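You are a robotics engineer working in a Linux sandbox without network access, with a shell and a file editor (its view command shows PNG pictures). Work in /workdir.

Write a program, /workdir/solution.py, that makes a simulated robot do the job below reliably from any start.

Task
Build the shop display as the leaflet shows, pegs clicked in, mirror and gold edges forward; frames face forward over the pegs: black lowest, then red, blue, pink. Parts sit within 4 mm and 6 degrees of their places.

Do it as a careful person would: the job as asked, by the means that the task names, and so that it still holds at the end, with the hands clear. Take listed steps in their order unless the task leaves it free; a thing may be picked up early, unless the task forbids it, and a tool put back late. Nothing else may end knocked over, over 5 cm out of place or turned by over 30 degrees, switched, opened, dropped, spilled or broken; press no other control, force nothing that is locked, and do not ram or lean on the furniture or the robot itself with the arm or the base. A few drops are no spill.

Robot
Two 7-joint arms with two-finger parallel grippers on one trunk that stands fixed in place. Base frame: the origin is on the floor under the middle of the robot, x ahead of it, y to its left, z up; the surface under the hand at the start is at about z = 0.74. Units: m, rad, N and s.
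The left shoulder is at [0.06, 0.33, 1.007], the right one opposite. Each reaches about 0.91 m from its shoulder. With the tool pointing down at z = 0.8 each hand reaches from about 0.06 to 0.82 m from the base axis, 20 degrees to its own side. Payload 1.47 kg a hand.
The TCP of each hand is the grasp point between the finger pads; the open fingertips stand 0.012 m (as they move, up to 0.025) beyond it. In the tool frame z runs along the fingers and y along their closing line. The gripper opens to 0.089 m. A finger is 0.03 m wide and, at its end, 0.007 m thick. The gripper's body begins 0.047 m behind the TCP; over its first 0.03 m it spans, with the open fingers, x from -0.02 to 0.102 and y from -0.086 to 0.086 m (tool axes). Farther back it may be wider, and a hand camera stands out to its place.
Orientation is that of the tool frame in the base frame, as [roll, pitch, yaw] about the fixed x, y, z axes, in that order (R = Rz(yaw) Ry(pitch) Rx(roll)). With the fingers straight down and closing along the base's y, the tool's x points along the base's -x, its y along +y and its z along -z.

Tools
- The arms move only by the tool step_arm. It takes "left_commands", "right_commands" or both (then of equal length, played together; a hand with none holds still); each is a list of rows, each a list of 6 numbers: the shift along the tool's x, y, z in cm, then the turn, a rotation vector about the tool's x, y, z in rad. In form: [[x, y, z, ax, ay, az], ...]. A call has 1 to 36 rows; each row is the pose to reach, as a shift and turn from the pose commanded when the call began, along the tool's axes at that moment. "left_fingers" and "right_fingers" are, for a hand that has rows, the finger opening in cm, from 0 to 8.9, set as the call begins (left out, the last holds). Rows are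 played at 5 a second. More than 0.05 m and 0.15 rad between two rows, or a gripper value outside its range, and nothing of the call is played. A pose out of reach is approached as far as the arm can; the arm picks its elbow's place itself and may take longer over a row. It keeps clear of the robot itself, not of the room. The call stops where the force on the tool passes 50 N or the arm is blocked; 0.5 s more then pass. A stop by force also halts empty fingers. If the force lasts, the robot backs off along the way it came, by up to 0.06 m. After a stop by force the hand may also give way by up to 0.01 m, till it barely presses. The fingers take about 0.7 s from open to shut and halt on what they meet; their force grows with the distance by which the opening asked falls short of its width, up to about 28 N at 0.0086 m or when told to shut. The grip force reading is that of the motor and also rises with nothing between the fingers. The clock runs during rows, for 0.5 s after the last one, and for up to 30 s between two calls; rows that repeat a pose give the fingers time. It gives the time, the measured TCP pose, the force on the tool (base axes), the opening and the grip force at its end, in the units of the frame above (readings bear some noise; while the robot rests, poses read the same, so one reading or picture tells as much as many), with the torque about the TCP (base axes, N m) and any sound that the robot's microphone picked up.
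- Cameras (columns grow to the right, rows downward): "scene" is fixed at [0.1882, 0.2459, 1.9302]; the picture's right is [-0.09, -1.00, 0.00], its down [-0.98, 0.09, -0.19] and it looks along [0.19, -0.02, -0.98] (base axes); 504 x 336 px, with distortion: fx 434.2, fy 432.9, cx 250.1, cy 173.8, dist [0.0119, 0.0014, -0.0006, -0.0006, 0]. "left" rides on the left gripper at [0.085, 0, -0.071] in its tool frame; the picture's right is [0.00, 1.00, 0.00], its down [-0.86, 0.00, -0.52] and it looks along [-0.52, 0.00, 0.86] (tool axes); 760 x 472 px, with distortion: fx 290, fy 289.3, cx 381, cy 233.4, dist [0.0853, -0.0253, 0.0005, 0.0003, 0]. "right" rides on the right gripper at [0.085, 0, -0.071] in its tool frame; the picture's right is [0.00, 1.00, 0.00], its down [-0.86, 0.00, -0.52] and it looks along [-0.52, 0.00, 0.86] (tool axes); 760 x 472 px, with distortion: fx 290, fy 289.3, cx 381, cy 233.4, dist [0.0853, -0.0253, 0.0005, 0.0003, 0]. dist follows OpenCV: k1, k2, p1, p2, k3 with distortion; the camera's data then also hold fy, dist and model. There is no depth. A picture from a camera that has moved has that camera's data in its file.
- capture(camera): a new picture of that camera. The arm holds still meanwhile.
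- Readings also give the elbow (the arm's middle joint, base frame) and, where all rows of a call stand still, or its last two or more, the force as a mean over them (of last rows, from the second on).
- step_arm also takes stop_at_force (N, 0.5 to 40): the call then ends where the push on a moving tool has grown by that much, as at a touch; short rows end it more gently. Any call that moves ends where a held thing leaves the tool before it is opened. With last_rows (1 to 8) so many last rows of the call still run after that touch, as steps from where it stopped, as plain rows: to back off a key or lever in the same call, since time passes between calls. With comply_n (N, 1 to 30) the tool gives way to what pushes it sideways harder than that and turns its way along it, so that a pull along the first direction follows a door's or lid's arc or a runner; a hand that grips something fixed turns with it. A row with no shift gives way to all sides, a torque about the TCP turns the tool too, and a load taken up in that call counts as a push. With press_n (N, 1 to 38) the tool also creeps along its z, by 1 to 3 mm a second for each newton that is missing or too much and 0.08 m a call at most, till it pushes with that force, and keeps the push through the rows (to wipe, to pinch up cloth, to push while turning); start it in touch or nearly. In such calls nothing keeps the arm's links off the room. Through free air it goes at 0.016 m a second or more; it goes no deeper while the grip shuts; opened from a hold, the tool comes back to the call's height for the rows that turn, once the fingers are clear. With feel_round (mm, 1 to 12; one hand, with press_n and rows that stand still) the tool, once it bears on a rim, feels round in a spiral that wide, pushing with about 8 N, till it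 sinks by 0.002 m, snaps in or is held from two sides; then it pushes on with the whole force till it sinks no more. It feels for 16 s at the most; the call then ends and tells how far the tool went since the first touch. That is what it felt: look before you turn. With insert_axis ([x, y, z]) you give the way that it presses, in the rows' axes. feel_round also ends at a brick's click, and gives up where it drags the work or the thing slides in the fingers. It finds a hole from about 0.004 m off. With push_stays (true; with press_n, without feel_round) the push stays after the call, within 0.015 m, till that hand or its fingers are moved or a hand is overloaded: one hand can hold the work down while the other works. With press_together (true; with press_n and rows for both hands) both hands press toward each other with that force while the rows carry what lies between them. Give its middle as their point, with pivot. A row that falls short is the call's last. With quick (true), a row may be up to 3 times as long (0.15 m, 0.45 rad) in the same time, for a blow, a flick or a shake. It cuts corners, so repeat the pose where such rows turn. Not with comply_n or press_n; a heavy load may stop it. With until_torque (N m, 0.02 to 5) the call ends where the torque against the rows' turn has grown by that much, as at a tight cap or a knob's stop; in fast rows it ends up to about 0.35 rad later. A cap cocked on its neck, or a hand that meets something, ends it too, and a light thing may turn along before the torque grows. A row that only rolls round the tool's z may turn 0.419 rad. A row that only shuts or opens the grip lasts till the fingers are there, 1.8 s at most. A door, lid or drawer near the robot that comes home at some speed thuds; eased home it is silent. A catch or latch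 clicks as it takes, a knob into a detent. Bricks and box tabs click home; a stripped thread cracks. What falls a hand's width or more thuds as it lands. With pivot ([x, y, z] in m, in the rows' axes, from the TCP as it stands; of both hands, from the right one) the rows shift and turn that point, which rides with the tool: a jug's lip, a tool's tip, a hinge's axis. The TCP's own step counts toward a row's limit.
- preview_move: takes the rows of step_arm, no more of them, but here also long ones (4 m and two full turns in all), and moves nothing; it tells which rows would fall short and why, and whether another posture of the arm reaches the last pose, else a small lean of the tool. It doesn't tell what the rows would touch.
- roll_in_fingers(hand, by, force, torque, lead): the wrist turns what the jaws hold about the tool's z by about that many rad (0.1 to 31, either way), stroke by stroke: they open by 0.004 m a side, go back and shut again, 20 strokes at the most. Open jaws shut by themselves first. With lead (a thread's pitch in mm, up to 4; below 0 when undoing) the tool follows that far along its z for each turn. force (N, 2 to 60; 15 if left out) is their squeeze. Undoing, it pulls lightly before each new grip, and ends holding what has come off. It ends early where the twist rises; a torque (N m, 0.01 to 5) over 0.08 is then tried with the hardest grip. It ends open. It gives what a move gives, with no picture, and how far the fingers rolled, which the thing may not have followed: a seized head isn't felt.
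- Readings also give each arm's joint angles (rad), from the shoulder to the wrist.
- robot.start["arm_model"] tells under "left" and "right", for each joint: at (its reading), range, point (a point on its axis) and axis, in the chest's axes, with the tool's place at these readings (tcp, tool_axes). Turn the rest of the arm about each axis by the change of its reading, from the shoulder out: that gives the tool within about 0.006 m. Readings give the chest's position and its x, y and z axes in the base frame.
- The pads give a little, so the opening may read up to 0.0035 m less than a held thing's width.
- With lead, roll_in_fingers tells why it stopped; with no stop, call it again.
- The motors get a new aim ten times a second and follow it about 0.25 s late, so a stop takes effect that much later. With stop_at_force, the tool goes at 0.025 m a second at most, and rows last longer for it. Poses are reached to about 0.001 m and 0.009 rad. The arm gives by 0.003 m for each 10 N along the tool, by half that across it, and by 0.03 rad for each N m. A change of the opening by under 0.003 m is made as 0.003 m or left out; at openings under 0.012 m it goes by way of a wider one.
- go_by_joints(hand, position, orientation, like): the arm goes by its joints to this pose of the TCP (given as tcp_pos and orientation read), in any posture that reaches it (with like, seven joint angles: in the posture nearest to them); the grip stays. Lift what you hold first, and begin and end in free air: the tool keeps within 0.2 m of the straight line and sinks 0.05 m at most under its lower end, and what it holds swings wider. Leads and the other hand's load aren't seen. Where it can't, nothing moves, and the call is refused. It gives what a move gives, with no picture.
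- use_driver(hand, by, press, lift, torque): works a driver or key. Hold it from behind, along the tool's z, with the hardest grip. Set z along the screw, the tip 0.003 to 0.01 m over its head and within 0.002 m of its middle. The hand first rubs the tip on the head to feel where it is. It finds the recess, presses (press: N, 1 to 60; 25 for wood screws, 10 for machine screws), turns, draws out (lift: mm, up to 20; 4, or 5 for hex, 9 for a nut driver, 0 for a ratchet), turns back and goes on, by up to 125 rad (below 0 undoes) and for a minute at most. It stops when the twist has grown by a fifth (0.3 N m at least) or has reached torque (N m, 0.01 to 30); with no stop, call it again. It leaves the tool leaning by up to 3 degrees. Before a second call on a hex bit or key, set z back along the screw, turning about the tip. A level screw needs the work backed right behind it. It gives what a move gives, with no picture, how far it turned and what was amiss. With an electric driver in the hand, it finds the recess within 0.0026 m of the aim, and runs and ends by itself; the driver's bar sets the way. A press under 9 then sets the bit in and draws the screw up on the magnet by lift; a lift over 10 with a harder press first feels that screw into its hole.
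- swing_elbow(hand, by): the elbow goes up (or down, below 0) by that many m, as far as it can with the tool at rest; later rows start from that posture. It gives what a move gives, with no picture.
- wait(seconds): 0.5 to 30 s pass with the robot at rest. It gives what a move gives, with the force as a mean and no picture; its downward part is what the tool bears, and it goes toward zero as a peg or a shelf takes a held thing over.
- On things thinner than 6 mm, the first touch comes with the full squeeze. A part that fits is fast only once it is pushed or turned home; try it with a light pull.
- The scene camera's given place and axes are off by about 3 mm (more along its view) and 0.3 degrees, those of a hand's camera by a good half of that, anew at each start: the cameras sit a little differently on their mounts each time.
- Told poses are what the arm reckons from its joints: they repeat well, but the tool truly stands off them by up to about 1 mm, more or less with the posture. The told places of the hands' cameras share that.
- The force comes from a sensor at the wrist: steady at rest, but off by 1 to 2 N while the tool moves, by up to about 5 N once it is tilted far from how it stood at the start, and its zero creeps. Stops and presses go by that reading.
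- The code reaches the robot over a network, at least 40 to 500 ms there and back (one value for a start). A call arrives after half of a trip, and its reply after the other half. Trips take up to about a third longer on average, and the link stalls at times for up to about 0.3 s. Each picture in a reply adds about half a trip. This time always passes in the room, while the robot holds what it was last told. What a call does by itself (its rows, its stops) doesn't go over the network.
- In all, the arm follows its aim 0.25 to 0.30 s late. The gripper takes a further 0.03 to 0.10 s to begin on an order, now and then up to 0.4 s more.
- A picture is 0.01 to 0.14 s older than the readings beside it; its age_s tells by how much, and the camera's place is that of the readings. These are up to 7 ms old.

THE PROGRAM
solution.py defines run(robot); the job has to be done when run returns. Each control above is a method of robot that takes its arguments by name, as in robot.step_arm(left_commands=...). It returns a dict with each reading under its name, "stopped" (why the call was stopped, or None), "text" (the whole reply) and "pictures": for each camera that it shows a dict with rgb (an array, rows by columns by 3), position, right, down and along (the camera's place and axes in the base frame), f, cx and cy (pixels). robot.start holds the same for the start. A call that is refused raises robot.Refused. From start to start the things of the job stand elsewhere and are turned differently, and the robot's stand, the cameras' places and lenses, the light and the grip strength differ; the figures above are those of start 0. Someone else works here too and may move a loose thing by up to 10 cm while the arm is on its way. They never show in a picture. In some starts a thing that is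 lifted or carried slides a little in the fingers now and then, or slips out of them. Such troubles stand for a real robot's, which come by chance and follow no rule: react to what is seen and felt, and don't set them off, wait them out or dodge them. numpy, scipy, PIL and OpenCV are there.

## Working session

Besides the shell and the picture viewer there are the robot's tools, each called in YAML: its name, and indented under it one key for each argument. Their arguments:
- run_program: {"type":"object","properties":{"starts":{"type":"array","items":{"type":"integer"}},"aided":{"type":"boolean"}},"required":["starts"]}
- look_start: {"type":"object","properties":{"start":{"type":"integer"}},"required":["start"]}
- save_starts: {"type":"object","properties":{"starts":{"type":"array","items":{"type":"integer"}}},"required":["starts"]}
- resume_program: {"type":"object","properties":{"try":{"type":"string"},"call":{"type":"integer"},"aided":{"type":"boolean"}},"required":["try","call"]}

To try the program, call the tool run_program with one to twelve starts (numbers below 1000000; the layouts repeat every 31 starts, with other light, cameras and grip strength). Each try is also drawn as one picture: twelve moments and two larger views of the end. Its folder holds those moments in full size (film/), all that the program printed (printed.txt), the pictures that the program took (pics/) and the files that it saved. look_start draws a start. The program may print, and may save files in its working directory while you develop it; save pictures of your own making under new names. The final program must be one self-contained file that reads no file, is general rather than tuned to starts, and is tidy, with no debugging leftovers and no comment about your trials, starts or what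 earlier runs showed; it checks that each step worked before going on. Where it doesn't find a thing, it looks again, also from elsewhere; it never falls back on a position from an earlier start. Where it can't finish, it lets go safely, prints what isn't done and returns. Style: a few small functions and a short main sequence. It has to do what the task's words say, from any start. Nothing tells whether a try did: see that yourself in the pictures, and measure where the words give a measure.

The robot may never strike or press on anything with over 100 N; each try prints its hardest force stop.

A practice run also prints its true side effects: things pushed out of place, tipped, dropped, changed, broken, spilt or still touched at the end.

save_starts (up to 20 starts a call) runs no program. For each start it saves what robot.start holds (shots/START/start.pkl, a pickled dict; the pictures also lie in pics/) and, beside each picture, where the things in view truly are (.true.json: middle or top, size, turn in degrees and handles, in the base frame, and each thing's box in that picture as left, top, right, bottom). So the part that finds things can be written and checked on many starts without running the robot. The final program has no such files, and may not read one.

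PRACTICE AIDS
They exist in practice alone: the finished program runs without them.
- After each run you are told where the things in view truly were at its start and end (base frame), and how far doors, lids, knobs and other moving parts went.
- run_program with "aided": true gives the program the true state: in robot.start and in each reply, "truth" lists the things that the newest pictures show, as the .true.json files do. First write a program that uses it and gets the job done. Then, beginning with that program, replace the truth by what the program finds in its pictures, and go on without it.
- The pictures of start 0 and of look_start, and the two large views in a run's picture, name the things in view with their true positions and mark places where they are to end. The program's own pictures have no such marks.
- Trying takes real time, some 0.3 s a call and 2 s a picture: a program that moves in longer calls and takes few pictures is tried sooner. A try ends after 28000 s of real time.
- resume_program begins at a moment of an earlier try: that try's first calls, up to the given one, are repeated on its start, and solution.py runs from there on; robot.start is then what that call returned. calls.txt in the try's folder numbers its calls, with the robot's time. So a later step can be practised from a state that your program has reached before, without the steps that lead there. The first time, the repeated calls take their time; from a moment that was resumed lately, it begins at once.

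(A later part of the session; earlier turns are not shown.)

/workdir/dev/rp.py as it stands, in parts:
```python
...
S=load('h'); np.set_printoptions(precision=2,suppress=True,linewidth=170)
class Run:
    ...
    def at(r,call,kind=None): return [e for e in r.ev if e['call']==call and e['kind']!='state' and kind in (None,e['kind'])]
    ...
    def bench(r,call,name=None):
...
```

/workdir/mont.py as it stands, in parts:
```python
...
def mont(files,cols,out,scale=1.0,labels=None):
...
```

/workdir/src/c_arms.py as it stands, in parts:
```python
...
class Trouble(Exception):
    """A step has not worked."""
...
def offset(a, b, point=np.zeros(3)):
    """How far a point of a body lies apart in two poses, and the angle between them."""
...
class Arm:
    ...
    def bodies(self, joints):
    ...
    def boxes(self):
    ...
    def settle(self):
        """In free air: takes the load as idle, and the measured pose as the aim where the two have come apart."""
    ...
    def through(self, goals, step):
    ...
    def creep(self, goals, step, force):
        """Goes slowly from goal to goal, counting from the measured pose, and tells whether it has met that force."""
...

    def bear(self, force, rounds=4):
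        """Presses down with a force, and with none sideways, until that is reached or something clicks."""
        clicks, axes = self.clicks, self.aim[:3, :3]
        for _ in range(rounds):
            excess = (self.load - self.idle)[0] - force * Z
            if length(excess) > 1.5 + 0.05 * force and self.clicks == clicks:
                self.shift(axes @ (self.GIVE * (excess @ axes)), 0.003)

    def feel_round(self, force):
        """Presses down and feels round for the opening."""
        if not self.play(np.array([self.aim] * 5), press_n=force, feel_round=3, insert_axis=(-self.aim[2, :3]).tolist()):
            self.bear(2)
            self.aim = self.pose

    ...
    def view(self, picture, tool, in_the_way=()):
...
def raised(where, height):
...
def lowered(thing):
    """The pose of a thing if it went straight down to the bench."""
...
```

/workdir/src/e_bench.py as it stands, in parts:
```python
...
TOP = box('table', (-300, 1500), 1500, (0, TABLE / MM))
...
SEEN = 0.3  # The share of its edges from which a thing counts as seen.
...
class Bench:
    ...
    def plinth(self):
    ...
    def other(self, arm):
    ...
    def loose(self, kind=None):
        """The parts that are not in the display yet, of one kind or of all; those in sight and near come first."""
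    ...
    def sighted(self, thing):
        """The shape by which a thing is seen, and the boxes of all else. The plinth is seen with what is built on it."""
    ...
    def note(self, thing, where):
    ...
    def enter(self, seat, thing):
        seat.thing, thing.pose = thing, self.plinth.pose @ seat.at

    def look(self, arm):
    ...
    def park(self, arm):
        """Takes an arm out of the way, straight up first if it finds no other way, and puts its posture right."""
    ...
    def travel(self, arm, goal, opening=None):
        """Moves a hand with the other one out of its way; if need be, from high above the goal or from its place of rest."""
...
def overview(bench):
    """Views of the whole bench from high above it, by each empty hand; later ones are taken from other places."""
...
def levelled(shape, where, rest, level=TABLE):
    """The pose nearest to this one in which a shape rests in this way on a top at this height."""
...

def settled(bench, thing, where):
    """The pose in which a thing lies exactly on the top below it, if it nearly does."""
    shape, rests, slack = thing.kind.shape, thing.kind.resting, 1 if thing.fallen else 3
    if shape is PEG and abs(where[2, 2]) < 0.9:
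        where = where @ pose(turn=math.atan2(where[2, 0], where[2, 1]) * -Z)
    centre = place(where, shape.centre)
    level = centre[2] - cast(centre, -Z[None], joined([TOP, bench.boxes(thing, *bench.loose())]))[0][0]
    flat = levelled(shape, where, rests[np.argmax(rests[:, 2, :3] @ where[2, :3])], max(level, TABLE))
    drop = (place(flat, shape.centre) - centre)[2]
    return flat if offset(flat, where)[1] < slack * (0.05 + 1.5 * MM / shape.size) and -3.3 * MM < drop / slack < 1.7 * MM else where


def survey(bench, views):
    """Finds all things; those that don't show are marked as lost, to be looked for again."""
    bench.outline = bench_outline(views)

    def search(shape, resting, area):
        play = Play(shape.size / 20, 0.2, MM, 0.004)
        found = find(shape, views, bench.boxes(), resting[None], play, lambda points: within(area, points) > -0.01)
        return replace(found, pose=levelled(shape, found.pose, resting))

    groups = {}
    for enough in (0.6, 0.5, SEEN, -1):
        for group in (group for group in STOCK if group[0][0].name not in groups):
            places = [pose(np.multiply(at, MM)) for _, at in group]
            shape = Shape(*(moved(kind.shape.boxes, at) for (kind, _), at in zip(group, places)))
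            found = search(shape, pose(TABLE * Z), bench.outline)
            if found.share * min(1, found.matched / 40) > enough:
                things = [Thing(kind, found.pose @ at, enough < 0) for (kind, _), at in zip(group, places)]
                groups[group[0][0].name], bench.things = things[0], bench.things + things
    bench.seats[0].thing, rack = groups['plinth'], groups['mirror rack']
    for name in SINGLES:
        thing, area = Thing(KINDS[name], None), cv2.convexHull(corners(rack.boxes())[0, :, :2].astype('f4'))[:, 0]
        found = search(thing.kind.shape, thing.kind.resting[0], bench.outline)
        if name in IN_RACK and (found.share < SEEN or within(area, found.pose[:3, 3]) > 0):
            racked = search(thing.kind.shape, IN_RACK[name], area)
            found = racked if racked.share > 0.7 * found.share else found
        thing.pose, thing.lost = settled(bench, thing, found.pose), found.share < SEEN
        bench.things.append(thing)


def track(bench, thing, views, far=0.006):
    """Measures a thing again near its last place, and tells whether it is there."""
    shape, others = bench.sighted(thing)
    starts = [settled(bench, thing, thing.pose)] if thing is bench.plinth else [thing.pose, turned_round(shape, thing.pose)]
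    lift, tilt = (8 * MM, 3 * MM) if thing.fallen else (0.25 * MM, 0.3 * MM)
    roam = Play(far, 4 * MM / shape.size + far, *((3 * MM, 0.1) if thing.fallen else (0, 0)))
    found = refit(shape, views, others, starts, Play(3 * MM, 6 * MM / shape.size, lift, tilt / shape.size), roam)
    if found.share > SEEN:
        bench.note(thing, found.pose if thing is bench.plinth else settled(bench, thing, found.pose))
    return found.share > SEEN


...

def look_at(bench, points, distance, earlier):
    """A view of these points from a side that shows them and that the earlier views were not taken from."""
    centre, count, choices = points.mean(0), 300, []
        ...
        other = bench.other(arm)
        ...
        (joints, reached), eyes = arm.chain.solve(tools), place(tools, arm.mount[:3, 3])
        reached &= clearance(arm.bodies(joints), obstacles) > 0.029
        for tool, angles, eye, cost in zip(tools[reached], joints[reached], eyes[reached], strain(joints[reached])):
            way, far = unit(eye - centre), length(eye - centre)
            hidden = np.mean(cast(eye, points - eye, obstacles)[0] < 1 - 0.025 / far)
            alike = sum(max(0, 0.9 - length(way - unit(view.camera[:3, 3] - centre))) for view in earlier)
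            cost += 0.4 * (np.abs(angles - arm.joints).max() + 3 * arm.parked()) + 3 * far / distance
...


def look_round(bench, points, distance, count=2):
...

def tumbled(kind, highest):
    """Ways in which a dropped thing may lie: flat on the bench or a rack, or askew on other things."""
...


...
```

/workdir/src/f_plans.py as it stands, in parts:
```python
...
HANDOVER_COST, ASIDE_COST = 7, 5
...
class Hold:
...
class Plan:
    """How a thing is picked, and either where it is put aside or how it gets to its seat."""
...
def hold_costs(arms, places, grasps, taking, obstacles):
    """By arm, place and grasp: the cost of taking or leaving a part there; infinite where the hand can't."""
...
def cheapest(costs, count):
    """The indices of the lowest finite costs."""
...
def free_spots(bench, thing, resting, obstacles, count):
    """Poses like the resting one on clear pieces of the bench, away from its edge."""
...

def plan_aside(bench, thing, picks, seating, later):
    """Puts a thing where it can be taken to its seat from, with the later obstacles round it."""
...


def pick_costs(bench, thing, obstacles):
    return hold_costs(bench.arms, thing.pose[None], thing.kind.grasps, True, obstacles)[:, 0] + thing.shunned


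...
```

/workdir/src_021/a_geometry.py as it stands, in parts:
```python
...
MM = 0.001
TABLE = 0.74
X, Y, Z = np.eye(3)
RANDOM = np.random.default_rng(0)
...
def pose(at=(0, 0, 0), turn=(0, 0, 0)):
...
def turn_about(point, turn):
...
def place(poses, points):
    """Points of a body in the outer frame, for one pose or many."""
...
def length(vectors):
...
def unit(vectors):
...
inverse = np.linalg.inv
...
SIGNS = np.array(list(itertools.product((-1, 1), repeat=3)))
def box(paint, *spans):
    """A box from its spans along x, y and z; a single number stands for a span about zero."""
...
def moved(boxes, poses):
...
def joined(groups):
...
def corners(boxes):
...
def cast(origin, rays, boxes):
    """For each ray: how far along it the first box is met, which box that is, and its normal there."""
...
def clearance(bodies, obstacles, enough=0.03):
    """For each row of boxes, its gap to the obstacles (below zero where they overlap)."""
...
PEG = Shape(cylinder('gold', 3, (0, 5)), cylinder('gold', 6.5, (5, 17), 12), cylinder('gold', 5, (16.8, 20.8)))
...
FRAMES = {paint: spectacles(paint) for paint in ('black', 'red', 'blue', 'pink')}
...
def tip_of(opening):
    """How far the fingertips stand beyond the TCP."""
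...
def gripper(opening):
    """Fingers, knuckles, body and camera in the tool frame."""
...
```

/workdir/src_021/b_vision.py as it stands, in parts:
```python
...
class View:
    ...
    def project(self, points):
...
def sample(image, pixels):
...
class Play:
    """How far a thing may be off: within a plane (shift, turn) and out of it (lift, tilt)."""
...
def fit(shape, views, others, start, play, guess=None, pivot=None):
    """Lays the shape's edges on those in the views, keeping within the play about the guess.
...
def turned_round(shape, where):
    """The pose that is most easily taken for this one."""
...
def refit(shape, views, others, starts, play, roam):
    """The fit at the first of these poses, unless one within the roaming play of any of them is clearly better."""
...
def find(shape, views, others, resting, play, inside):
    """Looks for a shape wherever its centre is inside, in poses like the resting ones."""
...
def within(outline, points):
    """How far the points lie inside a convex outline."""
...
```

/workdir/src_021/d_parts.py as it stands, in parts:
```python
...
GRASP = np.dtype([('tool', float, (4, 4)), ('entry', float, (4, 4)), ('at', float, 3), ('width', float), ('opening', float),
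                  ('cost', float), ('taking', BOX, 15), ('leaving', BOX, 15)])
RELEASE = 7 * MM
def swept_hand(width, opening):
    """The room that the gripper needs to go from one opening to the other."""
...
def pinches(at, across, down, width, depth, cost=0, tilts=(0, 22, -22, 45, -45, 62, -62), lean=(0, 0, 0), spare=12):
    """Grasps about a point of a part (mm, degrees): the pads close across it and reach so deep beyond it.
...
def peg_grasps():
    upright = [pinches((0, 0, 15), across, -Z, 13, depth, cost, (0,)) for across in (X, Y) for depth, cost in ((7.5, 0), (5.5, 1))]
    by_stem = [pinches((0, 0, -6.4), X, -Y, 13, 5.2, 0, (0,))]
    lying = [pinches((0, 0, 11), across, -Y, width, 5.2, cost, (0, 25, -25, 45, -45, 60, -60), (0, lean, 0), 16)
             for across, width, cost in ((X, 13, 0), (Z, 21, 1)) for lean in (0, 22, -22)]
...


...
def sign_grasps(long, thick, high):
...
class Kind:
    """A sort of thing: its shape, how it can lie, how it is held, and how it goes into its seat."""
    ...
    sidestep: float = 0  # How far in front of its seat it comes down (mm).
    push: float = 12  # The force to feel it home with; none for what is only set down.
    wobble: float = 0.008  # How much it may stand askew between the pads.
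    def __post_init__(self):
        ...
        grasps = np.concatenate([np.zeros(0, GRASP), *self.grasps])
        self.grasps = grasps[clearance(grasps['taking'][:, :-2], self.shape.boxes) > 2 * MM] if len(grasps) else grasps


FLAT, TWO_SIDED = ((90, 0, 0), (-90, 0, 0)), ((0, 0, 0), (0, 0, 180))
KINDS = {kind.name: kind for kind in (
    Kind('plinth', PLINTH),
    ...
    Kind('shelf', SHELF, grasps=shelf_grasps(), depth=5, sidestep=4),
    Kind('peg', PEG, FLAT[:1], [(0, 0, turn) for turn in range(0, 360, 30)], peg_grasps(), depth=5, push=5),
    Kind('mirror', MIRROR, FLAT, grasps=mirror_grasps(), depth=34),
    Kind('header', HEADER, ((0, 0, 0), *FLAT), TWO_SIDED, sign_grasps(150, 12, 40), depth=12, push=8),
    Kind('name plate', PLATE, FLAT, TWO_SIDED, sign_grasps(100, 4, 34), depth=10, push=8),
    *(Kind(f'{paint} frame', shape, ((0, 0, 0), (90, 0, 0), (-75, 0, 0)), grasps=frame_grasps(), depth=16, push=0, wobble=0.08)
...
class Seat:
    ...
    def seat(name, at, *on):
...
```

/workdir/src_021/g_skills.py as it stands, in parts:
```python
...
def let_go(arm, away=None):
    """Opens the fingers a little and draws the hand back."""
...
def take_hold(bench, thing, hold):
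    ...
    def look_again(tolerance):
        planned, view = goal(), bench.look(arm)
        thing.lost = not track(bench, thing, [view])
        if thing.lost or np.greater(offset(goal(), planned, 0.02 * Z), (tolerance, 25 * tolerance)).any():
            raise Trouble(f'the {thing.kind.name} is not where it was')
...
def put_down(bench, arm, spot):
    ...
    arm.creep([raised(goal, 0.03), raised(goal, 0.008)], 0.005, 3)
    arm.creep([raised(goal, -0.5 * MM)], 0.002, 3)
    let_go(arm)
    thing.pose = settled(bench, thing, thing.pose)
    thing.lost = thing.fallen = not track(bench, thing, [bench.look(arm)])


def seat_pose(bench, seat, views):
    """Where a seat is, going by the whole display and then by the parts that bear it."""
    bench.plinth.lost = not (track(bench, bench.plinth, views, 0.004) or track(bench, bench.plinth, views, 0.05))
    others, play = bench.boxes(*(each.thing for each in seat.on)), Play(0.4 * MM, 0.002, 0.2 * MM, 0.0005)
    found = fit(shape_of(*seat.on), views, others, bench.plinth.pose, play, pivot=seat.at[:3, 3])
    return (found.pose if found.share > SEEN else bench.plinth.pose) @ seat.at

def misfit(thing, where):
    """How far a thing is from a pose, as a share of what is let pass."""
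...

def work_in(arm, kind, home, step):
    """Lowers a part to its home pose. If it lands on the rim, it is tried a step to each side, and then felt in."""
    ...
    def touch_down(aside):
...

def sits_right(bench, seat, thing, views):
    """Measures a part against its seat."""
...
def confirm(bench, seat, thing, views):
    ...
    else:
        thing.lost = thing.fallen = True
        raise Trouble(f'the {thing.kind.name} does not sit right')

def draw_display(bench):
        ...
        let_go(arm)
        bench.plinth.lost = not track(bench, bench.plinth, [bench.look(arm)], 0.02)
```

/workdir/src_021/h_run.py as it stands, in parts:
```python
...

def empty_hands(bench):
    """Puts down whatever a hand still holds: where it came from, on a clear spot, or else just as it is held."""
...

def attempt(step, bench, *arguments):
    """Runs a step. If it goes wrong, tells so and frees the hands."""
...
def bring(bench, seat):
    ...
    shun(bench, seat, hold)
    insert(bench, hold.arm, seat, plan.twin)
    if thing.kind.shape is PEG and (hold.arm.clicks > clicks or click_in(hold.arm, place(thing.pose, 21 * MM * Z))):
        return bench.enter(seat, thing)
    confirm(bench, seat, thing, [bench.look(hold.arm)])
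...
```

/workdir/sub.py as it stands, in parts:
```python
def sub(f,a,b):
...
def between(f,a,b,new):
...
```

View /workdir/view/a.png

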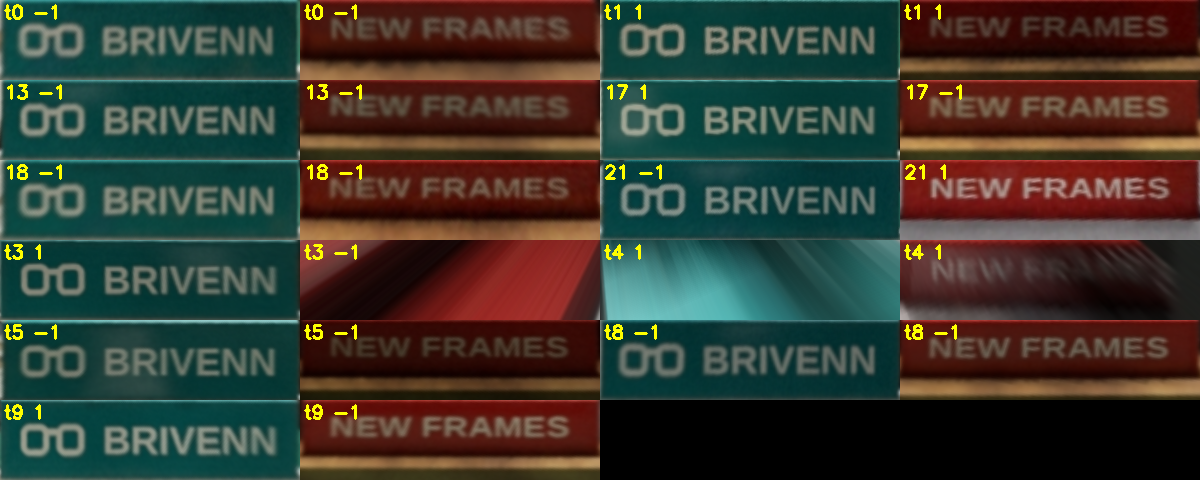

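```bash
cd /workdir && cat > /tmp/e2.py <<'E'
from sub import *
# ---- arms
between('c_arms.py', "    def bear(self", "    def feel_round", '''    def bear(self, force, rounds):
        """Presses down with a force, and with none sideways, until that is reached, something clicks or gives way."""
        clicks, axes, start = self.clicks, self.aim[:3, :3], self.pose
        for _ in range(rounds):
            excess = (self.load - self.idle)[0] - force * Z
            if length(excess) > 1.5 + 0.1 * force and self.clicks == clicks and offset(self.pose, start)[0] < 4 * MM:
                self.shift(axes @ (self.GIVE * (excess @ axes)), 0.003)

''')
sub('c_arms.py', "            self.bear(2)\n", "            self.bear(2, 2)\n")
# ---- parts
sub('d_parts.py', """    upright = [pinches((0, 0, 15), across, -Z, 13, depth, cost, (0,)) for across in (X, Y) for depth, cost in ((7.5, 0), (5.5, 1))]
    by_stem = [pinches((0, 0, -6.4), X, -Y, 13, 5.2, 0, (0,))]
""", """    sides = (X, Y, unit(X + Y), unit(X - Y))
    upright = [pinches((0, 0, 15), across, -Z, 13, depth, cost, (0,)) for across in sides for depth, cost in ((7.5, 0), (5.5, 1))]
    by_stem = [pinches((0, 0, -6.4), X, -Y, 13, 5.2, 0, (0,)), *(pinches((0, 0, 5), across, Z, 13, 3.6, 1, (0,)) for across in sides)]
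""")
sub('d_parts.py', """    push: float = 12  #""", """    drop: float = 0  # How far above its seat it is let go, for want of room for the fingers (mm).
    blank: tuple = ()  # Spans along x and z of a patch of its face that has print only when it is upside down (mm).
    push: float = 12  #""")
sub('d_parts.py', "Kind('peg', PEG, FLAT[:1], [", "Kind('peg', PEG, (FLAT[0], (180, 0, 0)), [")
sub('d_parts.py', "sign_grasps(150, 12, 40), depth=12, push=8),", "sign_grasps(150, 12, 40), depth=12, blank=((-31, -25), (13, 27)), push=8),")
sub('d_parts.py', "sign_grasps(100, 4, 34), depth=10, push=8),", "sign_grasps(100, 4, 34), depth=6, drop=4, blank=((-38, 38), (12, 16)), push=8),")
sub('d_parts.py', """        self.grasps = grasps[clearance(grasps['taking'][:, :-2], self.shape.boxes) > 2 * MM] if len(grasps) else grasps
""", """        self.grasps = grasps[clearance(grasps['taking'][:, :-2], self.shape.boxes) > 2 * MM] if len(grasps) else grasps

    def nearest_rest(self, where):
        return np.argmax(self.resting[:, 2, :3] @ where[2, :3])
""")
# ---- bench
between('e_bench.py', "def settled(", "def survey(", '''def untwisted(shape, where):
    """The pose itself or, for a round thing, the pose with its y axis turned up or to the left."""
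    aim = (Z if abs(where[2, 2]) < 0.9 else Y) @ where[:3, :3]
    return where @ pose(turn=math.atan2(aim[0], aim[1]) * -Z) if shape is PEG else where


def settled(bench, thing, where):
    """The pose in which a thing lies exactly on the top below it, if it nearly does."""
    kind, where, centre = thing.kind, untwisted(thing.kind.shape, where), place(where, thing.kind.shape.centre)
    level = centre[2] - cast(centre, -Z[None], joined([TOP, bench.boxes(thing, *bench.loose())]))[0][0]
    flat = levelled(kind.shape, where, kind.resting[kind.nearest_rest(where)], max(level, TABLE))
    rise = (place(flat, kind.shape.centre) - centre)[2]
    return flat if offset(flat, where)[1] < 0.15 + 4.5 * MM / kind.shape.size and -10 * MM < rise < 5 * MM else where


''')
between('e_bench.py', "def track(bench", "def look_at(", '''def level_play(shape):
    return Play(3 * MM, 6 * MM / shape.size, 0.25 * MM, 0.3 * MM / shape.size)


def track(bench, thing, views, far=0.006):
    """Measures a thing again near its last place. It is lost if the views should show it there and don't."""
    shape, others = bench.sighted(thing)
    starts = [settled(bench, thing, thing.pose)] if thing is bench.plinth else [thing.pose, turned_round(shape, thing.pose)]
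    found = refit(shape, views, others, starts, level_play(shape), Play(far, (0.028 / shape.size) ** 2 + far, 0, 0))
    if found.share > SEEN:
        bench.note(thing, untwisted(shape, found.pose))
    elif found.expected > 10:
        thing.lost = True


def track_held(bench, arm, aside=None):
    """Measures how the held thing sits between the pads, where it may have slid, and gives the views.

    The other hand looks at it from aside as well if that is asked for or, unless it is declined, in doubt.
    """
    thing, views = arm.held, [bench.look(arm)]
    shape, wobble, others, expected = thing.kind.shape, thing.kind.wobble, bench.boxes(thing), arm.pose @ arm.grip
    slack = min(2.5 * MM, shape.size / 20)
    firm, free, roam = (Play(shift, turn, wobble * 0.04, wobble, arm.pose[:3, 1])
                        for shift, turn in ((0.3 * MM, 0.002), (slack, 0.015), (7 * MM, 0.05)))
    stayed, slid = (fit(shape, views, others, expected, play) for play in (firm, free))
    found = slid if slid.share > stayed.share + 0.04 else stayed
    doubt = shape is not PEG and (found.share < 1.5 * SEEN or offset(found.pose, expected, shape.centre)[0] > 1.3 * slack)
    if aside or aside is None and doubt:
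        with contextlib.suppress(Trouble):
            views.append(look_at(bench, place(expected, shape.corners), 0.15 + shape.size / 2, views))
            found = refit(shape, views, others, [expected], replace(free, turn=0.04), roam)
            bench.park(bench.other(arm))
    if found.share > SEEN:
        thing.pose, arm.grip = found.pose, inverse(arm.pose) @ found.pose
    return views


''')
sub('e_bench.py', """        reached &= clearance(arm.bodies(joints), obstacles) > 0.029
""", """        reached &= (clearance(arm.bodies(joints), obstacles) > 0.029) & (tools[:, 0, 3] > 0.24)
""")
sub('e_bench.py', """            hidden = np.mean(cast(eye, points - eye, obstacles)[0] < 1 - 0.025 / far)
""", """            hidden = cast(eye, points - eye, obstacles)[0] < 1 - 0.025 / far
            hidden = np.mean(hidden | (cast(eye, points - eye, moved(gripper(other.width), other.pose))[0] < bool(other.held)))
""")
between('e_bench.py', "def tumbled(", None, '''def bearers(boxes):
    """The bench and those of these boxes that are wide enough for something to lie on."""
    return joined([TOP, boxes[np.where(np.abs(boxes['pose'][:, 2, :3]) < 0.5, boxes['half'], 1).min(1) > 5 * MM]])


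def tumbled(kind, tops):
    """Ways in which a dropped thing may lie on these boxes: flat, or askew against something."""
    count = 600
    askew = RANDOM.random((count, 1)) < 0.4
    poses = pose(turn=RANDOM.normal(size=(count, 3)) * 0.5 * askew) @ RANDOM.choice(np.r_[kind.resting, [np.eye(4)]], count)
    levels = np.where(RANDOM.random(count) < 0.5, TABLE, RANDOM.choice(corners(tops)[..., 2].max(1), count))
    return pose(np.outer(levels - place(poses, kind.shape.corners)[..., 2].min(1), Z)) @ poses


def right_way_up(kind, where, views):
    """The pose of a sign or that pose upside down, whichever has less print on the sign's blank patch."""
    across, up = np.meshgrid(*(np.linspace(*span, 24) * MM for span in kind.blank))
    patch = np.dstack([across, np.full_like(up, kind.shape.corners[:, 1].min()), up])

    def ink(sign, view):
        facing = min(sign @ kind.twins, key=lambda twin: twin[:3, 1] @ (view.camera - twin)[:3, 3])
        return sample(view.rgb.min(2), view.project(place(facing, patch))[0]).std()

    return min(where, where @ turn_about(kind.shape.centre, math.pi * Y), key=lambda sign: sum(ink(sign, view) for view in views))


def measure(bench, thing, guess, views):
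    """The fit of a part that may lie anyhow. It is taken to lie flat on something unless the views speak against that."""
    kind, shape, others = thing.kind, thing.kind.shape, bench.boxes(thing)
    play, roam = Play(4 * MM, 8 * MM / shape.size, 6 * MM, 6 * MM / shape.size), Play(6 * MM, (0.028 / shape.size) ** 2, 3 * MM, 0.1)
    found = refit(shape, views, others, [guess, turned_round(shape, guess)], play, roam)
    where, tops = untwisted(shape, found.pose), bearers(others)
    found.pose = raised(where, max(0, TABLE - place(where, shape.corners)[:, 2].min()))
    for level in corners(tops[clearance(tops[:, None], moved(kind.hull, where)) < 0.008])[..., 2].max(1):
        flat = levelled(shape, where, kind.resting[kind.nearest_rest(where)], level)
        if np.less(offset(flat, where, shape.centre), (0.009, 0.1 + 0.01 / shape.size)).all():
            flat = fit(shape, views, others, flat, level_play(shape))
            found = replace(flat, pose=untwisted(shape, flat.pose)) if flat.worth > 0.8 * found.worth else found
    return replace(found, pose=right_way_up(kind, found.pose, views)) if kind.blank else found


def search_round(bench, thing, views, radius, wrong):
    """The best fit of a lost thing so near its last place, as it stood or else tumbled, but not at the wrong places."""
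    (shape, others), last = bench.sighted(thing), thing.centre()
    tops = bearers(others)
    tops = tops[clearance(tops[:, None], moved(box('grey', 0, 0, 1000), pose(last)), radius) < radius]

    def inside(points):
        gaps = clearance(moved(box('grey', 0, 0, 0), pose(points)), tops, shape.size / 2)
        apart = length(points[:, None] - np.reshape(wrong, (-1, 3))).min(1, initial=1)
        near = (length((points - last)[:, :2]) < radius) & (within(bench.outline, points) > -0.02)
        return near & (apart > 0.02) & (gaps > -2 * MM) & (gaps < shape.size / 2.01)

    found = find(shape, views, others, thing.pose[None], Play(shape.size / 20, 0.2, MM, 0.004), inside)
    if thing is bench.plinth:
        return found
    anyhow = find(shape, views, others, tumbled(thing.kind, tops), Play(shape.size / 20, 0.2, 0.005, 0.3), inside)
    return anyhow if anyhow.worth > (0.7 if thing.fallen else 1.2) * found.worth else found


def seek(bench, thing):
    """Looks for a lost thing round its last place, then all over the bench, and makes sure of it from nearby."""
    (shape, others), wrong = bench.sighted(thing), []
    for radius in (0.16, 2, 0.3, 2):
        ground = np.r_[thing.centre()[:2], TABLE + 0.02] + SIGNS * (0.05, 0.05, 0)
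        views = overview(bench) if radius > 1 else look_round(bench, ground, 0.2 + radius * 0.7)
        for _ in range(2):
            guess = search_round(bench, thing, views, radius, wrong)
            if guess.share < 0.6 * SEEN:
                break
            near = look_round(bench, place(guess.pose, shape.corners), 0.15 + shape.size / 2)
            found = fit(shape, near, others, guess.pose, level_play(shape)) if thing is bench.plinth else measure(bench, thing, guess.pose, near)
            if found.share > 1.2 * SEEN:
                return bench.note(thing, found.pose)
            wrong.append(place(guess.pose, shape.centre))
    thing.missing = True
    raise Trouble(f'the {thing.kind.name} is nowhere to be seen')
''')
# ---- plans
between('f_plans.py', "def plan_aside(", "def pick_costs(", '''def plan_resting(bench, thing, picks, seating, later, resting):
    now, grasps = bench.boxes(thing), thing.kind.grasps
    firsts = np.unique([grasp for row in picks for grasp, in cheapest(row, 8)])
    spots = free_spots(bench, thing, resting, joined([now, later]), 160)
    if not len(firsts) or not len(spots):
        return Plan()
    puts = hold_costs(bench.arms, spots, grasps[firsts], False, now) + picks[:, None, firsts]
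    keep = [k for k, in cheapest(puts.min((0, 2)) + 3 * RANDOM.random(len(spots)), 70)]
    from_above = grasps['entry'][:, :3, 2] @ resting[2, :3] < -0.2
    seconds = np.unique([grasp for row in seating.costs for grasp, in cheapest(np.where(from_above, row, math.inf), 14)])
    if not keep or not len(seconds):
        return Plan()
    onward = (hold_costs(bench.arms, spots[keep], grasps[seconds], True, later) + seating.costs[:, None, seconds]).min((0, 2))
    edge = 20 * np.maximum(0, 0.12 - within(bench.outline, spots[keep, :3, 3]))
    costs = ASIDE_COST + puts[:, keep] + (onward + edge + length((spots[keep] - thing.pose)[:, :2, 3]))[:, None]
    for hand, spot, grasp in cheapest(costs, 1):
        return Plan(costs[hand, spot, grasp], Hold(bench.arms[hand], grasps[firsts[grasp]]), spots[keep[spot]])
    return Plan()


def plan_aside(bench, thing, picks, seating, later):
    """Puts a thing where it can be taken to its seat from, with the later obstacles round it."""
    rests = thing.kind.resting[list({0, thing.kind.nearest_rest(thing.pose)})]
    return min((plan_resting(bench, thing, picks, seating, later, resting) for resting in rests), key=lambda plan: plan.cost)


''')
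# ---- skills
sub('g_skills.py', """        thing.lost = not track(bench, thing, [view])
        if thing.lost or""", """        track(bench, thing, [view])
        if thing.lost or""")
sub('g_skills.py', """    arm.creep([raised(goal, -0.5 * MM)], 0.002, 3)
    let_go(arm)
    thing.pose = settled(bench, thing, thing.pose)
    thing.lost = thing.fallen = not track(bench, thing, [bench.look(arm)])
""", """    arm.creep([raised(goal, -0.5 * MM)], 0.002, 3)
    if (arm.pose - goal)[2, 3] > 0.008:
        arm.shift(0.03 * Z)
        track_held(bench, arm, True)
        raise Trouble(f'something is in the way of putting the {thing.kind.name} down')
    let_go(arm)
    thing.pose = settled(bench, thing, thing.pose)
    track(bench, thing, [bench.look(arm)])
""")
sub('g_skills.py', """    bench.plinth.lost = not (track(bench, bench.plinth, views, 0.004) or track(bench, bench.plinth, views, 0.05))
""", """    track(bench, bench.plinth, views, 0.004)
    if bench.plinth.lost:
        track(bench, bench.plinth, views, 0.05)
""")
between('g_skills.py', "def work_in(", "def sits_right(", '''def touch_down(arm, home, clear, beyond=1.5 * MM):
    """Comes down on a pose from so far above it till the load touches something, and tells how far above the pose that is."""
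    over = raised(home, clear)
    arm.creep([raised(arm.pose, max(0, (over - arm.pose)[2, 3])), over, over, raised(home, -beyond)], 0.0013, 3.5)
    return (arm.pose - home)[2, 3]


def work_in(arm, kind, home, step):
    """Lowers a part to its home pose, and tells whether it gets there. From the rim it is tried to each side, and then felt in."""
    def height():
        return (arm.pose - home)[2, 3] / MM

    def sinks(aside):
        touch_down(arm, pose(aside) @ home, (min(height(), kind.depth) + 2.5) * MM)
        if kind.push and not kind.drop and 1.2 < height() < min(kind.depth - 0.7, 6.6):
            arm.bear(0.7 * kind.push, 2)
            arm.bear(1, 1)
        return height() < min(0.55 * kind.depth, 6.6)

    if not sinks(np.zeros(3)) and kind.push:
        along = unit(np.cross(Z, arm.pose[:3, 1]))
        along *= step * math.copysign(1, np.cross((arm.load - arm.idle)[1], Z) @ along)
        if not any(sinks(side * along) for side in ((0, 1, -1) if kind.sidestep else (1, -1, 0))):
            arm.feel_round(kind.push)
    return height() < 3


def find_hole(arm, kind, home, along):
    """Touches the shelf beside the hole with the peg, and tells whether the peg then sinks below that at the hole."""
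    home = raised(home, touch_down(arm, pose(0.009 * along) @ home, (arm.pose - home)[2, 3], 0.006) - kind.depth * MM)
    if touch_down(arm, home, (kind.depth + 2.5) * MM) > 2.8 * MM:
        arm.feel_round(kind.push)
    return -MM < (arm.pose - home)[2, 3] < 2.8 * MM


def insert(bench, arm, seat, twin):
    """Brings the held part into its seat, looking again at each stage, and lets go once it is seen or felt to be in."""
    thing, kind, where = arm.held, seat.kind, bench.plinth.pose @ seat.at

    def goal(above, ahead=0):
        return where @ pose(np.array([0, -ahead, above + kind.drop]) * MM) @ twin @ inverse(arm.grip)

    def look_again(aside=None):
        nonlocal where
        where = seat_pose(bench, seat, track_held(bench, arm, aside))
        return misfit(thing, raised(where, kind.drop * MM)) < 1

    def lower(step):
        if bench.plinth.lost or offset(arm.pose, goal(kind.depth + 26, kind.sidestep))[0] > 0.014:
            return False
        near = goal(kind.depth + 5, kind.sidestep / 4)
        if arm.creep([goal(kind.depth + 20, kind.sidestep), goal(kind.depth + 8, kind.sidestep), near], 0.005, 5):
            look_again(True)
            return False
        arm.settle()
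        look_again(False)
        if bench.plinth.lost or offset(arm.pose, goal(kind.depth + 5))[0] > 0.007:
            return False
        if kind.shape is PEG:
            return find_hole(arm, kind, goal(0), where[:3, 0]) or look_again(True) and False
        return work_in(arm, kind, goal(0), step) and look_again(False) or look_again(True)

    for step in (1.8, 3, 1.3, 2.2, 3.8)[:3 if kind.shape is PEG else 5]:
        bench.travel(arm, goal(kind.depth + 26, kind.sidestep))
        start = arm.aim
        look_again()
        if lower(step * MM):
            let_go(arm)
            thing.pose = raised(thing.pose, -kind.drop * MM)
            return where
        arm.shift((start - arm.aim)[2, 3] * Z, 0.006)
        arm.settle()
        if bench.plinth.lost:
            bench.park(arm)
            seek(bench, bench.plinth)
            where = bench.plinth.pose @ seat.at
    raise Trouble(f'the {kind.name} does not go into its place')


def click_in(arm, top):
    """Presses on the top of a peg with the shut fingertips, harder each time, and tells whether it has clicked."""
    touch, clicks = pose(top + tip_of(0) * Z - arm.aim[:3, 3]) @ arm.aim, arm.clicks
    arm.play(arm.through([raised(touch, 0.02), raised(touch, 0.02), raised(touch, 0.01)], 0.008), 0)
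    arm.settle()
    if arm.creep([raised(touch, 0.006), raised(touch, -0.004)], 0.002, 4):
        start = arm.pose
        for force in (17, 27, 36, 44):
            if arm.clicks == clicks and offset(arm.pose, start)[0] < 3.5 * MM:
                arm.bear(force, 2 if force < 25 else 3)
    arm.play(arm.through([raised(touch, 0.04)], 0.012), 0.03)
    return arm.clicks > clicks


''')
sub('g_skills.py', """        if kind.shape is PEG:
            return find_hole(arm, kind, goal(0), where[:3, 0]) or look_again(True) and False
        return work_in""", """        if kind.shape is PEG:
            return find_hole(arm, kind, goal(0), where[:3, 0])
        return work_in""")
sub('g_skills.py', """    for step in (1.8, 3, 1.3, 2.2, 3.8)[:3 if kind.shape is PEG else 5]:
        bench.travel(arm, goal(kind.depth + 26, kind.sidestep))
        start = arm.aim
        look_again()
""", """    for tried, step in enumerate((1.8, 3, 1.3, 2.2, 3.8)[:3 if kind.shape is PEG else 5]):
        bench.travel(arm, goal(kind.depth + 26, kind.sidestep))
        start = arm.aim
        look_again(True if tried and kind.shape is PEG else None)
""")
sub('g_skills.py', """    if found.share > SEEN:
        thing.pose = found.pose
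    return not bench.plinth.lost""", """    thing.pose, thing.lost = found.pose if found.share > SEEN else thing.pose, found.share < 1.7 * SEEN
    return not bench.plinth.lost""")
sub('g_skills.py', """        thing.lost = thing.fallen = True
        raise Trouble(f'the {thing.kind.name} does not sit right')""", """        thing.fallen = True
        raise Trouble(f'the {thing.kind.name} does not sit right')""")
sub('g_skills.py', """        bench.plinth.lost = not track(bench, bench.plinth, [bench.look(arm)], 0.02)""", """        track(bench, bench.plinth, [bench.look(arm)], 0.02)""")
sub('e_bench.py', "        seat.thing, thing.pose = thing, self.plinth.pose @ seat.at", "        seat.thing, thing.pose, thing.lost = thing, self.plinth.pose @ seat.at, False")
# ---- run
between('h_run.py', "def empty_hands(", "def attempt(", '''def spots_for(bench, arm):
    """Where a hand could put what it holds: back where it came from, on clear spots as it can rest, or else just as it is held."""
    thing, grasp, around = arm.held, np.zeros(1, GRASP), bench.boxes(arm.held)
    grasp['tool'], grasp['leaving'] = inverse(arm.grip), moved(swept_hand(arm.width, arm.width + RELEASE), inverse(arm.grip))
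    for resting in (None, *thing.kind.resting, lowered(thing)):
        spots = thing.origin[None] if resting is None else free_spots(bench, thing, resting, around, 200)
        if len(spots):
            yield from (spots[spot] for _, spot, _ in cheapest(hold_costs([arm], spots, grasp, False, around), 3))


def empty_hands(bench):
    """Puts down whatever a hand still holds; where there is no spot for it, straight below."""
    for arm in (arm for arm in bench.arms if arm.held):
        for spot in itertools.islice(spots_for(bench, arm), 5):
            with contextlib.suppress(Trouble):
                put_down(bench, arm, spot)
            if not arm.held:
                break
        else:
            with contextlib.suppress(Trouble):
                arm.held.lost = arm.held.fallen = True
                arm.creep([lowered(arm.held) @ inverse(arm.grip)], 0.005, 4)
                let_go(arm)


''')
sub('h_run.py', """    insert(bench, hold.arm, seat, plan.twin)
    if thing.kind.shape is PEG and (hold.arm.clicks > clicks or click_in(hold.arm, place(thing.pose, 21 * MM * Z))):
""", """    where = insert(bench, hold.arm, seat, plan.twin)
    if thing.kind.shape is PEG and (hold.arm.clicks > clicks or click_in(hold.arm, place(where, 21 * MM * Z))):
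""")
E
python /tmp/e2.py && grep -n "track(" src/*.py | grep -v chain; sed -i 's/ work_in / work_in find_hole search_round measure /' dev/wrap.txt; dev/build.sh 1400; grep -n "def load" -A12 dv.py
```

```text
src/c_arms.py:54:    def track(self, joints, tools):
src/e_bench.py:184:def track(bench, thing, views, far=0.006):
src/g_skills.py:32:        track(bench, thing, [view])
src/g_skills.py:42:            track(bench, other, [view])
src/g_skills.py:124:    track(bench, thing, [bench.look(arm)])
src/g_skills.py:129:    track(bench, bench.plinth, views, 0.004)
src/g_skills.py:131:        track(bench, bench.plinth, views, 0.05)
src/g_skills.py:273:        track(bench, bench.plinth, [bench.look(arm)], 0.02)
2080 solution.py
3:def load(upto='z'):
4-    m = types.ModuleType('sol'); sys.modules['sol'] = m
5-    for f in sorted(glob.glob('/workdir/src/*.py')):
6-        if f.split('/')[-1][0] <= upto: exec(compile(open(f).read(), f, 'exec'), m.__dict__)
7-    return m
8-def true_pose(S, t):
9-    n = t['name']; yaw = math.radians(t['yaw']); c = np.array(t['centre'], float)
10-    for key, shape, off in (('plinth', S.PLINTH, 0), ('side', S.PANEL, -math.pi / 2), ('shelf', S.SHELF, 0), ('mirror', S.MIRROR, 0), ('header', S.HEADER, 0), ('plate', S.PLATE, 0)):
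11-        if key in n:
12-            T = S.pose(turn=[0, 0, yaw + off]); T[:3, 3] = c - T[:3, :3] @ shape.centre
13-            T[2, 3] = t['foot_top_z'][0]
14-            return key, shape, T
15-    if 'frame' in n: return 'frame', S.FRAMES['blue'], S.pose([c[0], c[1], t['foot_top_z'][0]], [0, 0, yaw])
```

```bash
cd /workdir && cat > /tmp/sk.py <<'E'
import sys; sys.path.insert(0,'/workdir/dev')
from rp import *
def where(T,sh): return f"{(S.place(T,sh.centre)*1000).round()} tilt {np.degrees(np.arccos(np.clip(T[2,2],-1,1))):.0f}"
def truth(e,name):
    key='frame' if 'frame' in name else name
    return [t for t in e['truth'] if key in t.get('name','') and 'centre' in t]
for name in sys.argv[1:]:
    r=Run(name)
    for i,e in enumerate(r.ev):
        if e['kind']=='state' and e['name']=='seek':
            seq=[]
            for f in r.ev[i+1:]:
                if f['kind']=='state': break
                seq.append(f)
            if not seq or seq[0]['kind']!='find' or not isinstance(seq[0]['names'],str) or seq[0]['names'] in('','plinth'): continue
            B=r.bench(e['call'],'seek'); nm=seq[0]['names']
            c=[t for t in B.things if t.kind.name==nm and t.lost]
            if not c: continue
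            t=c[0]; print(name,'#',e['call'],nm,'last',where(t.pose,t.kind.shape),'fallen',t.fallen)
            g=None
            for f in seq[:5]:
                views=[r.view(v) for v in f['views']]; t0=time.time()
                if f['kind']=='find':
                    g=S.search_round(B,t,views,0.16 if len(views)==2 else 2,[]); o=g
                elif f['kind']=='refit' and len(views)==2 and g is not None: o=S.measure(B,t,g.pose,views)
                else: continue
                tr=truth(f,nm); cc=S.place(o.pose,t.kind.shape.centre); tr=min(tr,key=lambda x:np.linalg.norm(cc-x['centre'])) if tr else None
                print('  ',f['call'],f['kind'],len(views),'old',where(f['result']['pose'],t.kind.shape),f"{f['result']['matched']/(f['result']['expected']+4):.2f}",'| new',where(o.pose,t.kind.shape),f'{o.share:.2f}/{o.expected} {time.time()-t0:.1f}s','| true',tr and ((np.array(tr['centre'])*1000).round(),tr['tilt']))
E
export OMP_NUM_THREADS=1; (python /tmp/sk.py 021_22 021_13 021_3 > /tmp/a.txt 2>&1 & python /tmp/sk.py 021_0 021_4 021_21 021_17 > /tmp/b.txt 2>&1; wait); cat /tmp/a.txt /tmp/b.txt | sed -E 's/array//g; s/\. +/ /g; s/\.\]/]/g' | cut -c1-200
```

```text
021_22 # 72 side panel last [446 50 827] tilt 3 fallen True
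   76 find 2 old [343 58 818] tilt 8 0.44 | new [325 56 852] tilt 21 0.36/131 0.5s | true (([446.,  50., 829]), 3)
   80 refit 2 old [347 57 817] tilt 8 0.05 | new [348 63 853] tilt 17 0.09/295 0.1s | true (([446.,  50., 829]), 3)
   100 find 8 old [448 52 830] tilt 3 0.56 | new [448 52 830] tilt 3 0.56/596 1.6s | true (([446.,  50., 829]), 3)
   104 refit 2 old [446 50 827] tilt 3 0.56 | new [446 50 827] tilt 3 0.56/292 0.1s | true (([446.,  50., 829]), 3)
021_22 # 267 peg last [505 263 746] tilt 90 fallen False
   271 find 2 old [504 263 745] tilt 90 0.76 | new [504 263 745] tilt 90 0.76/345 0.5s | true (([505., 264., 746]), 90)
   275 refit 2 old [505 264 746] tilt 90 0.66 | new [505 264 746] tilt 90 0.68/380 0.2s | true (([505., 264., 746]), 90)
021_22 # 352 peg last [497 135 814] tilt 20 fallen True
   358 find 2 old [465 26 827] tilt 116 0.18 | new [378 222 886] tilt 138 0.17/346 0.4s | true (([498., 141., 822]), 90)
   362 refit 2 old [466 29 828] tilt 108 0.10 | new [378 222 886] tilt 138 0.00/0 0.1s | true (([498., 141., 822]), 90)
   382 find 8 old [288 34 872] tilt 100 0.57 | new [371 -62 761] tilt 5 0.47/498 1.1s | true (([498., 141., 822]), 90)
   386 refit 2 old [314 41 875] tilt 68 0.19 | new [369 -64 759] tilt 4 0.43/199 0.2s | true (([498., 141., 822]), 90)
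   390 find 2 old [282 156 794] tilt 53 0.50 | new [340 124 886] tilt 80 0.34/483 0.3s | true (([498., 141., 822]), 90)
021_13 # 25 side panel last [565 306 815] tilt 0 fallen True
   33 find 2 old [735 313 829] tilt 2 0.51 | new [767 324 816] tilt 0 0.63/174 0.6s | true (([570., 355., 819]), 0)
   37 refit 2 old [713 307 828] tilt 17 0.09 | new [754 330 823] tilt 5 0.13/177 0.1s | true (([570., 355., 819]), 0)
   56 find 8 old [566 307 815] tilt 1 0.72 | new [566 307 816] tilt 1 0.72/619 1.4s | true (([565., 307., 819]), 0)
   60 refit 2 old [566 307 819] tilt 0 0.80 | new [566 307 819] tilt 0 0.80/249 0.2s | true (([565., 307., 819]), 0)
021_13 # 400 peg last [ 682 -304 747] tilt 91 fallen True
   404 find 2 old [ 686 -326 745] tilt 53 0.68 | new [ 686 -326 744] tilt 64 0.64/300 0.6s | true (([604., 125., 849]), 0)
   408 refit 2 old [ 687 -326 745] tilt 62 0.55 | new [ 686 -325 747] tilt 88 0.71/416 0.2s | true (([604., 125., 849]), 0)
021_3 # 26 peg last [887 122 746] tilt 90 fallen False
   30 find 2 old [891 121 746] tilt 90 0.69 | new [891 121 746] tilt 90 0.68/436 0.5s | true (([892., 120., 746]), 90)
   34 refit 2 old [892 121 746] tilt 90 0.69 | new [892 121 746] tilt 90 0.68/396 0.2s | true (([892., 120., 746]), 90)
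021_3 # 143 shelf last [566 501 743] tilt 0 fallen True
   153 find 2 old [565 501 754] tilt 0 0.83 | new [565 501 754] tilt 0 0.83/216 0.6s | true (([566., 501., 754]), 0)
   157 refit 2 old [565 501 754] tilt 0 0.68 | new [565 501 754] tilt 0 0.67/161 0.2s | true (([566., 501., 754]), 0)
021_0 # 549 blue frame last [ 550 -183 766] tilt 10 fallen True
   553 find 2 old [ 598 -186 755] tilt 7 0.37 | new [ 613 -190 764] tilt 24 0.38/568 0.6s | true (([ 604., -190.,  760]), 146)
   557 refit 2 old [ 596 -188 755] tilt 31 0.45 | new [ 597 -188 767] tilt 34 0.47/643 0.2s | true (([ 604., -190.,  760]), 146)
021_0 # 568 blue frame last [ 592 -190 762] tilt 35 fallen True
   572 find 2 old [ 608 -192 754] tilt 20 0.42 | new [ 593 -170 757] tilt 134 0.44/528 0.7s | true (([ 598., -190.,  760]), 147)
   576 refit 2 old [ 609 -191 767] tilt 31 0.34 | new [ 588 -171 785] tilt 144 0.24/540 0.2s | true (([ 598., -190.,  760]), 147)
021_0 # 584 blue frame last [ 609 -195 766] tilt 27 fallen True
   588 find 2 old [ 586 -183 749] tilt 92 0.65 | new [ 586 -183 749] tilt 92 0.65/729 0.7s | true (([ 587., -185.,  756]), 90)
   592 refit 2 old [ 587 -183 749] tilt 92 0.61 | new [ 587 -183 749] tilt 92 0.61/770 0.2s | true (([ 587., -185.,  756]), 90)
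021_4 # 147 side panel last [511 401 836] tilt 0 fallen True
   151 find 2 old [506 433 822] tilt 27 0.83 | new [505 437 822] tilt 10 0.33/361 0.7s | true (([506., 433., 823]), 26)
   155 refit 2 old [506 433 823] tilt 27 0.85 | new [506 434 822] tilt 23 0.79/215 0.1s | true (([506., 433., 823]), 26)
021_21 # 463 name plate last [531 -71 757] tilt 0 fallen True
   471 find 2 old [531 -70 762] tilt 1 0.88 | new [531 -70 762] tilt 1 0.88/71 0.5s | true (([530., -69., 763]), 0)
   476 refit 2 old [531 -70 763] tilt 0 0.84 | new [531 -70 763] tilt 0 0.84/81 0.2s | true (([530., -69., 763]), 0)
021_17 # 427 peg last [ 576 -432 750] tilt 0 fallen False
   431 find 2 old [ 575 -432 748] tilt 0 0.61 | new [ 575 -432 748] tilt 0 0.61/309 0.5s | true (([ 575., -432.,  751]), 0)
   435 refit 2 old [ 575 -432 749] tilt 0 0.67 | new [ 575 -432 750] tilt 1 0.69/282 0.2s | true (([ 575., -432.,  751]), 0)
021_17 # 441 peg last [ 575 -432 749] tilt 1 fallen False
   445 find 2 old [ 575 -433 748] tilt 1 0.71 | new [ 575 -433 748] tilt 1 0.68/307 0.5s | true (([ 575., -432.,  751]), 0)
   450 refit 2 old [ 575 -432 749] tilt 0 0.67 | new [ 575 -432 750] tilt 2 0.70/271 0.2s | true (([ 575., -432.,  751]), 0)
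```

```bash
cd /workdir && cat > /tmp/v1.py <<'E'
import sys; sys.path.insert(0,'/workdir/dev')
from rp import *
ims=[]
for name,call in (('021_22',76),('021_22',358),('021_0',553)):
    r=Run(name); e=r.at(call,'find')[0]
    for v in e['views']: ims.append(cv2.resize(r.view(v).rgb[:,:,::-1],None,fx=0.85,fy=0.85,interpolation=cv2.INTER_AREA))
mont(ims,2,'view/a.png')
from scipy.spatial import ConvexHull
for name,sh in (('frame',S.FRAMES['red']),):
    b=sh.boxes; w=b['half'].prod(1); com=(b['pose'][:,:3,3]*w[:,None]).sum(0)/w.sum(); H=ConvexHull(sh.corners); print(com*1000)
    # roll-down simulation: minimise height of com over orientation
    U=S.unit(np.random.default_rng(0).normal(size=(3000,3))); h=lambda U:((com-sh.corners)@U.T).max(0)
    for k in range(400):
        V=S.unit(U+0.02*np.random.default_rng(k).normal(size=U.shape)); m=h(V)<h(U); U[m]=V[m]
    import collections
    C=collections.Counter(tuple((u*10).round()) for u in U)
    for u,n in C.most_common(10): u=S.unit(np.array(u)); print(u,n,'tilt',np.degrees(np.arccos(u[2])).round(),h(u[None])*1000)
E
OMP_NUM_THREADS=1 python /tmp/v1.py
```

```text
[ 0.12  3.48 25.79]
[-0.   1.   0.1] 924 tilt 84.0 [9.82]
[-0.1 -1.  -0. ] 698 tilt 90.0 [15.4]
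[-0. -0.  1.] 269 tilt 0.0 [25.33]
[0. 1. 0.] 240 tilt 90.0 [9.47]
[-0.   -0.53 -0.85] 191 tilt 148.0 [15.63]
[-0.1 -0.7 -0.7] 145 tilt 135.0 [15.61]
[-0.  -0.6 -0.8] 143 tilt 143.0 [15.91]
[-0.1  -0.98 -0.2 ] 19 tilt 101.0 [15.05]
[-0.1  -0.91 -0.4 ] 16 tilt 114.0 [15.73]
[-0.   -0.2  -0.98] 13 tilt 169.0 [19.36]
```

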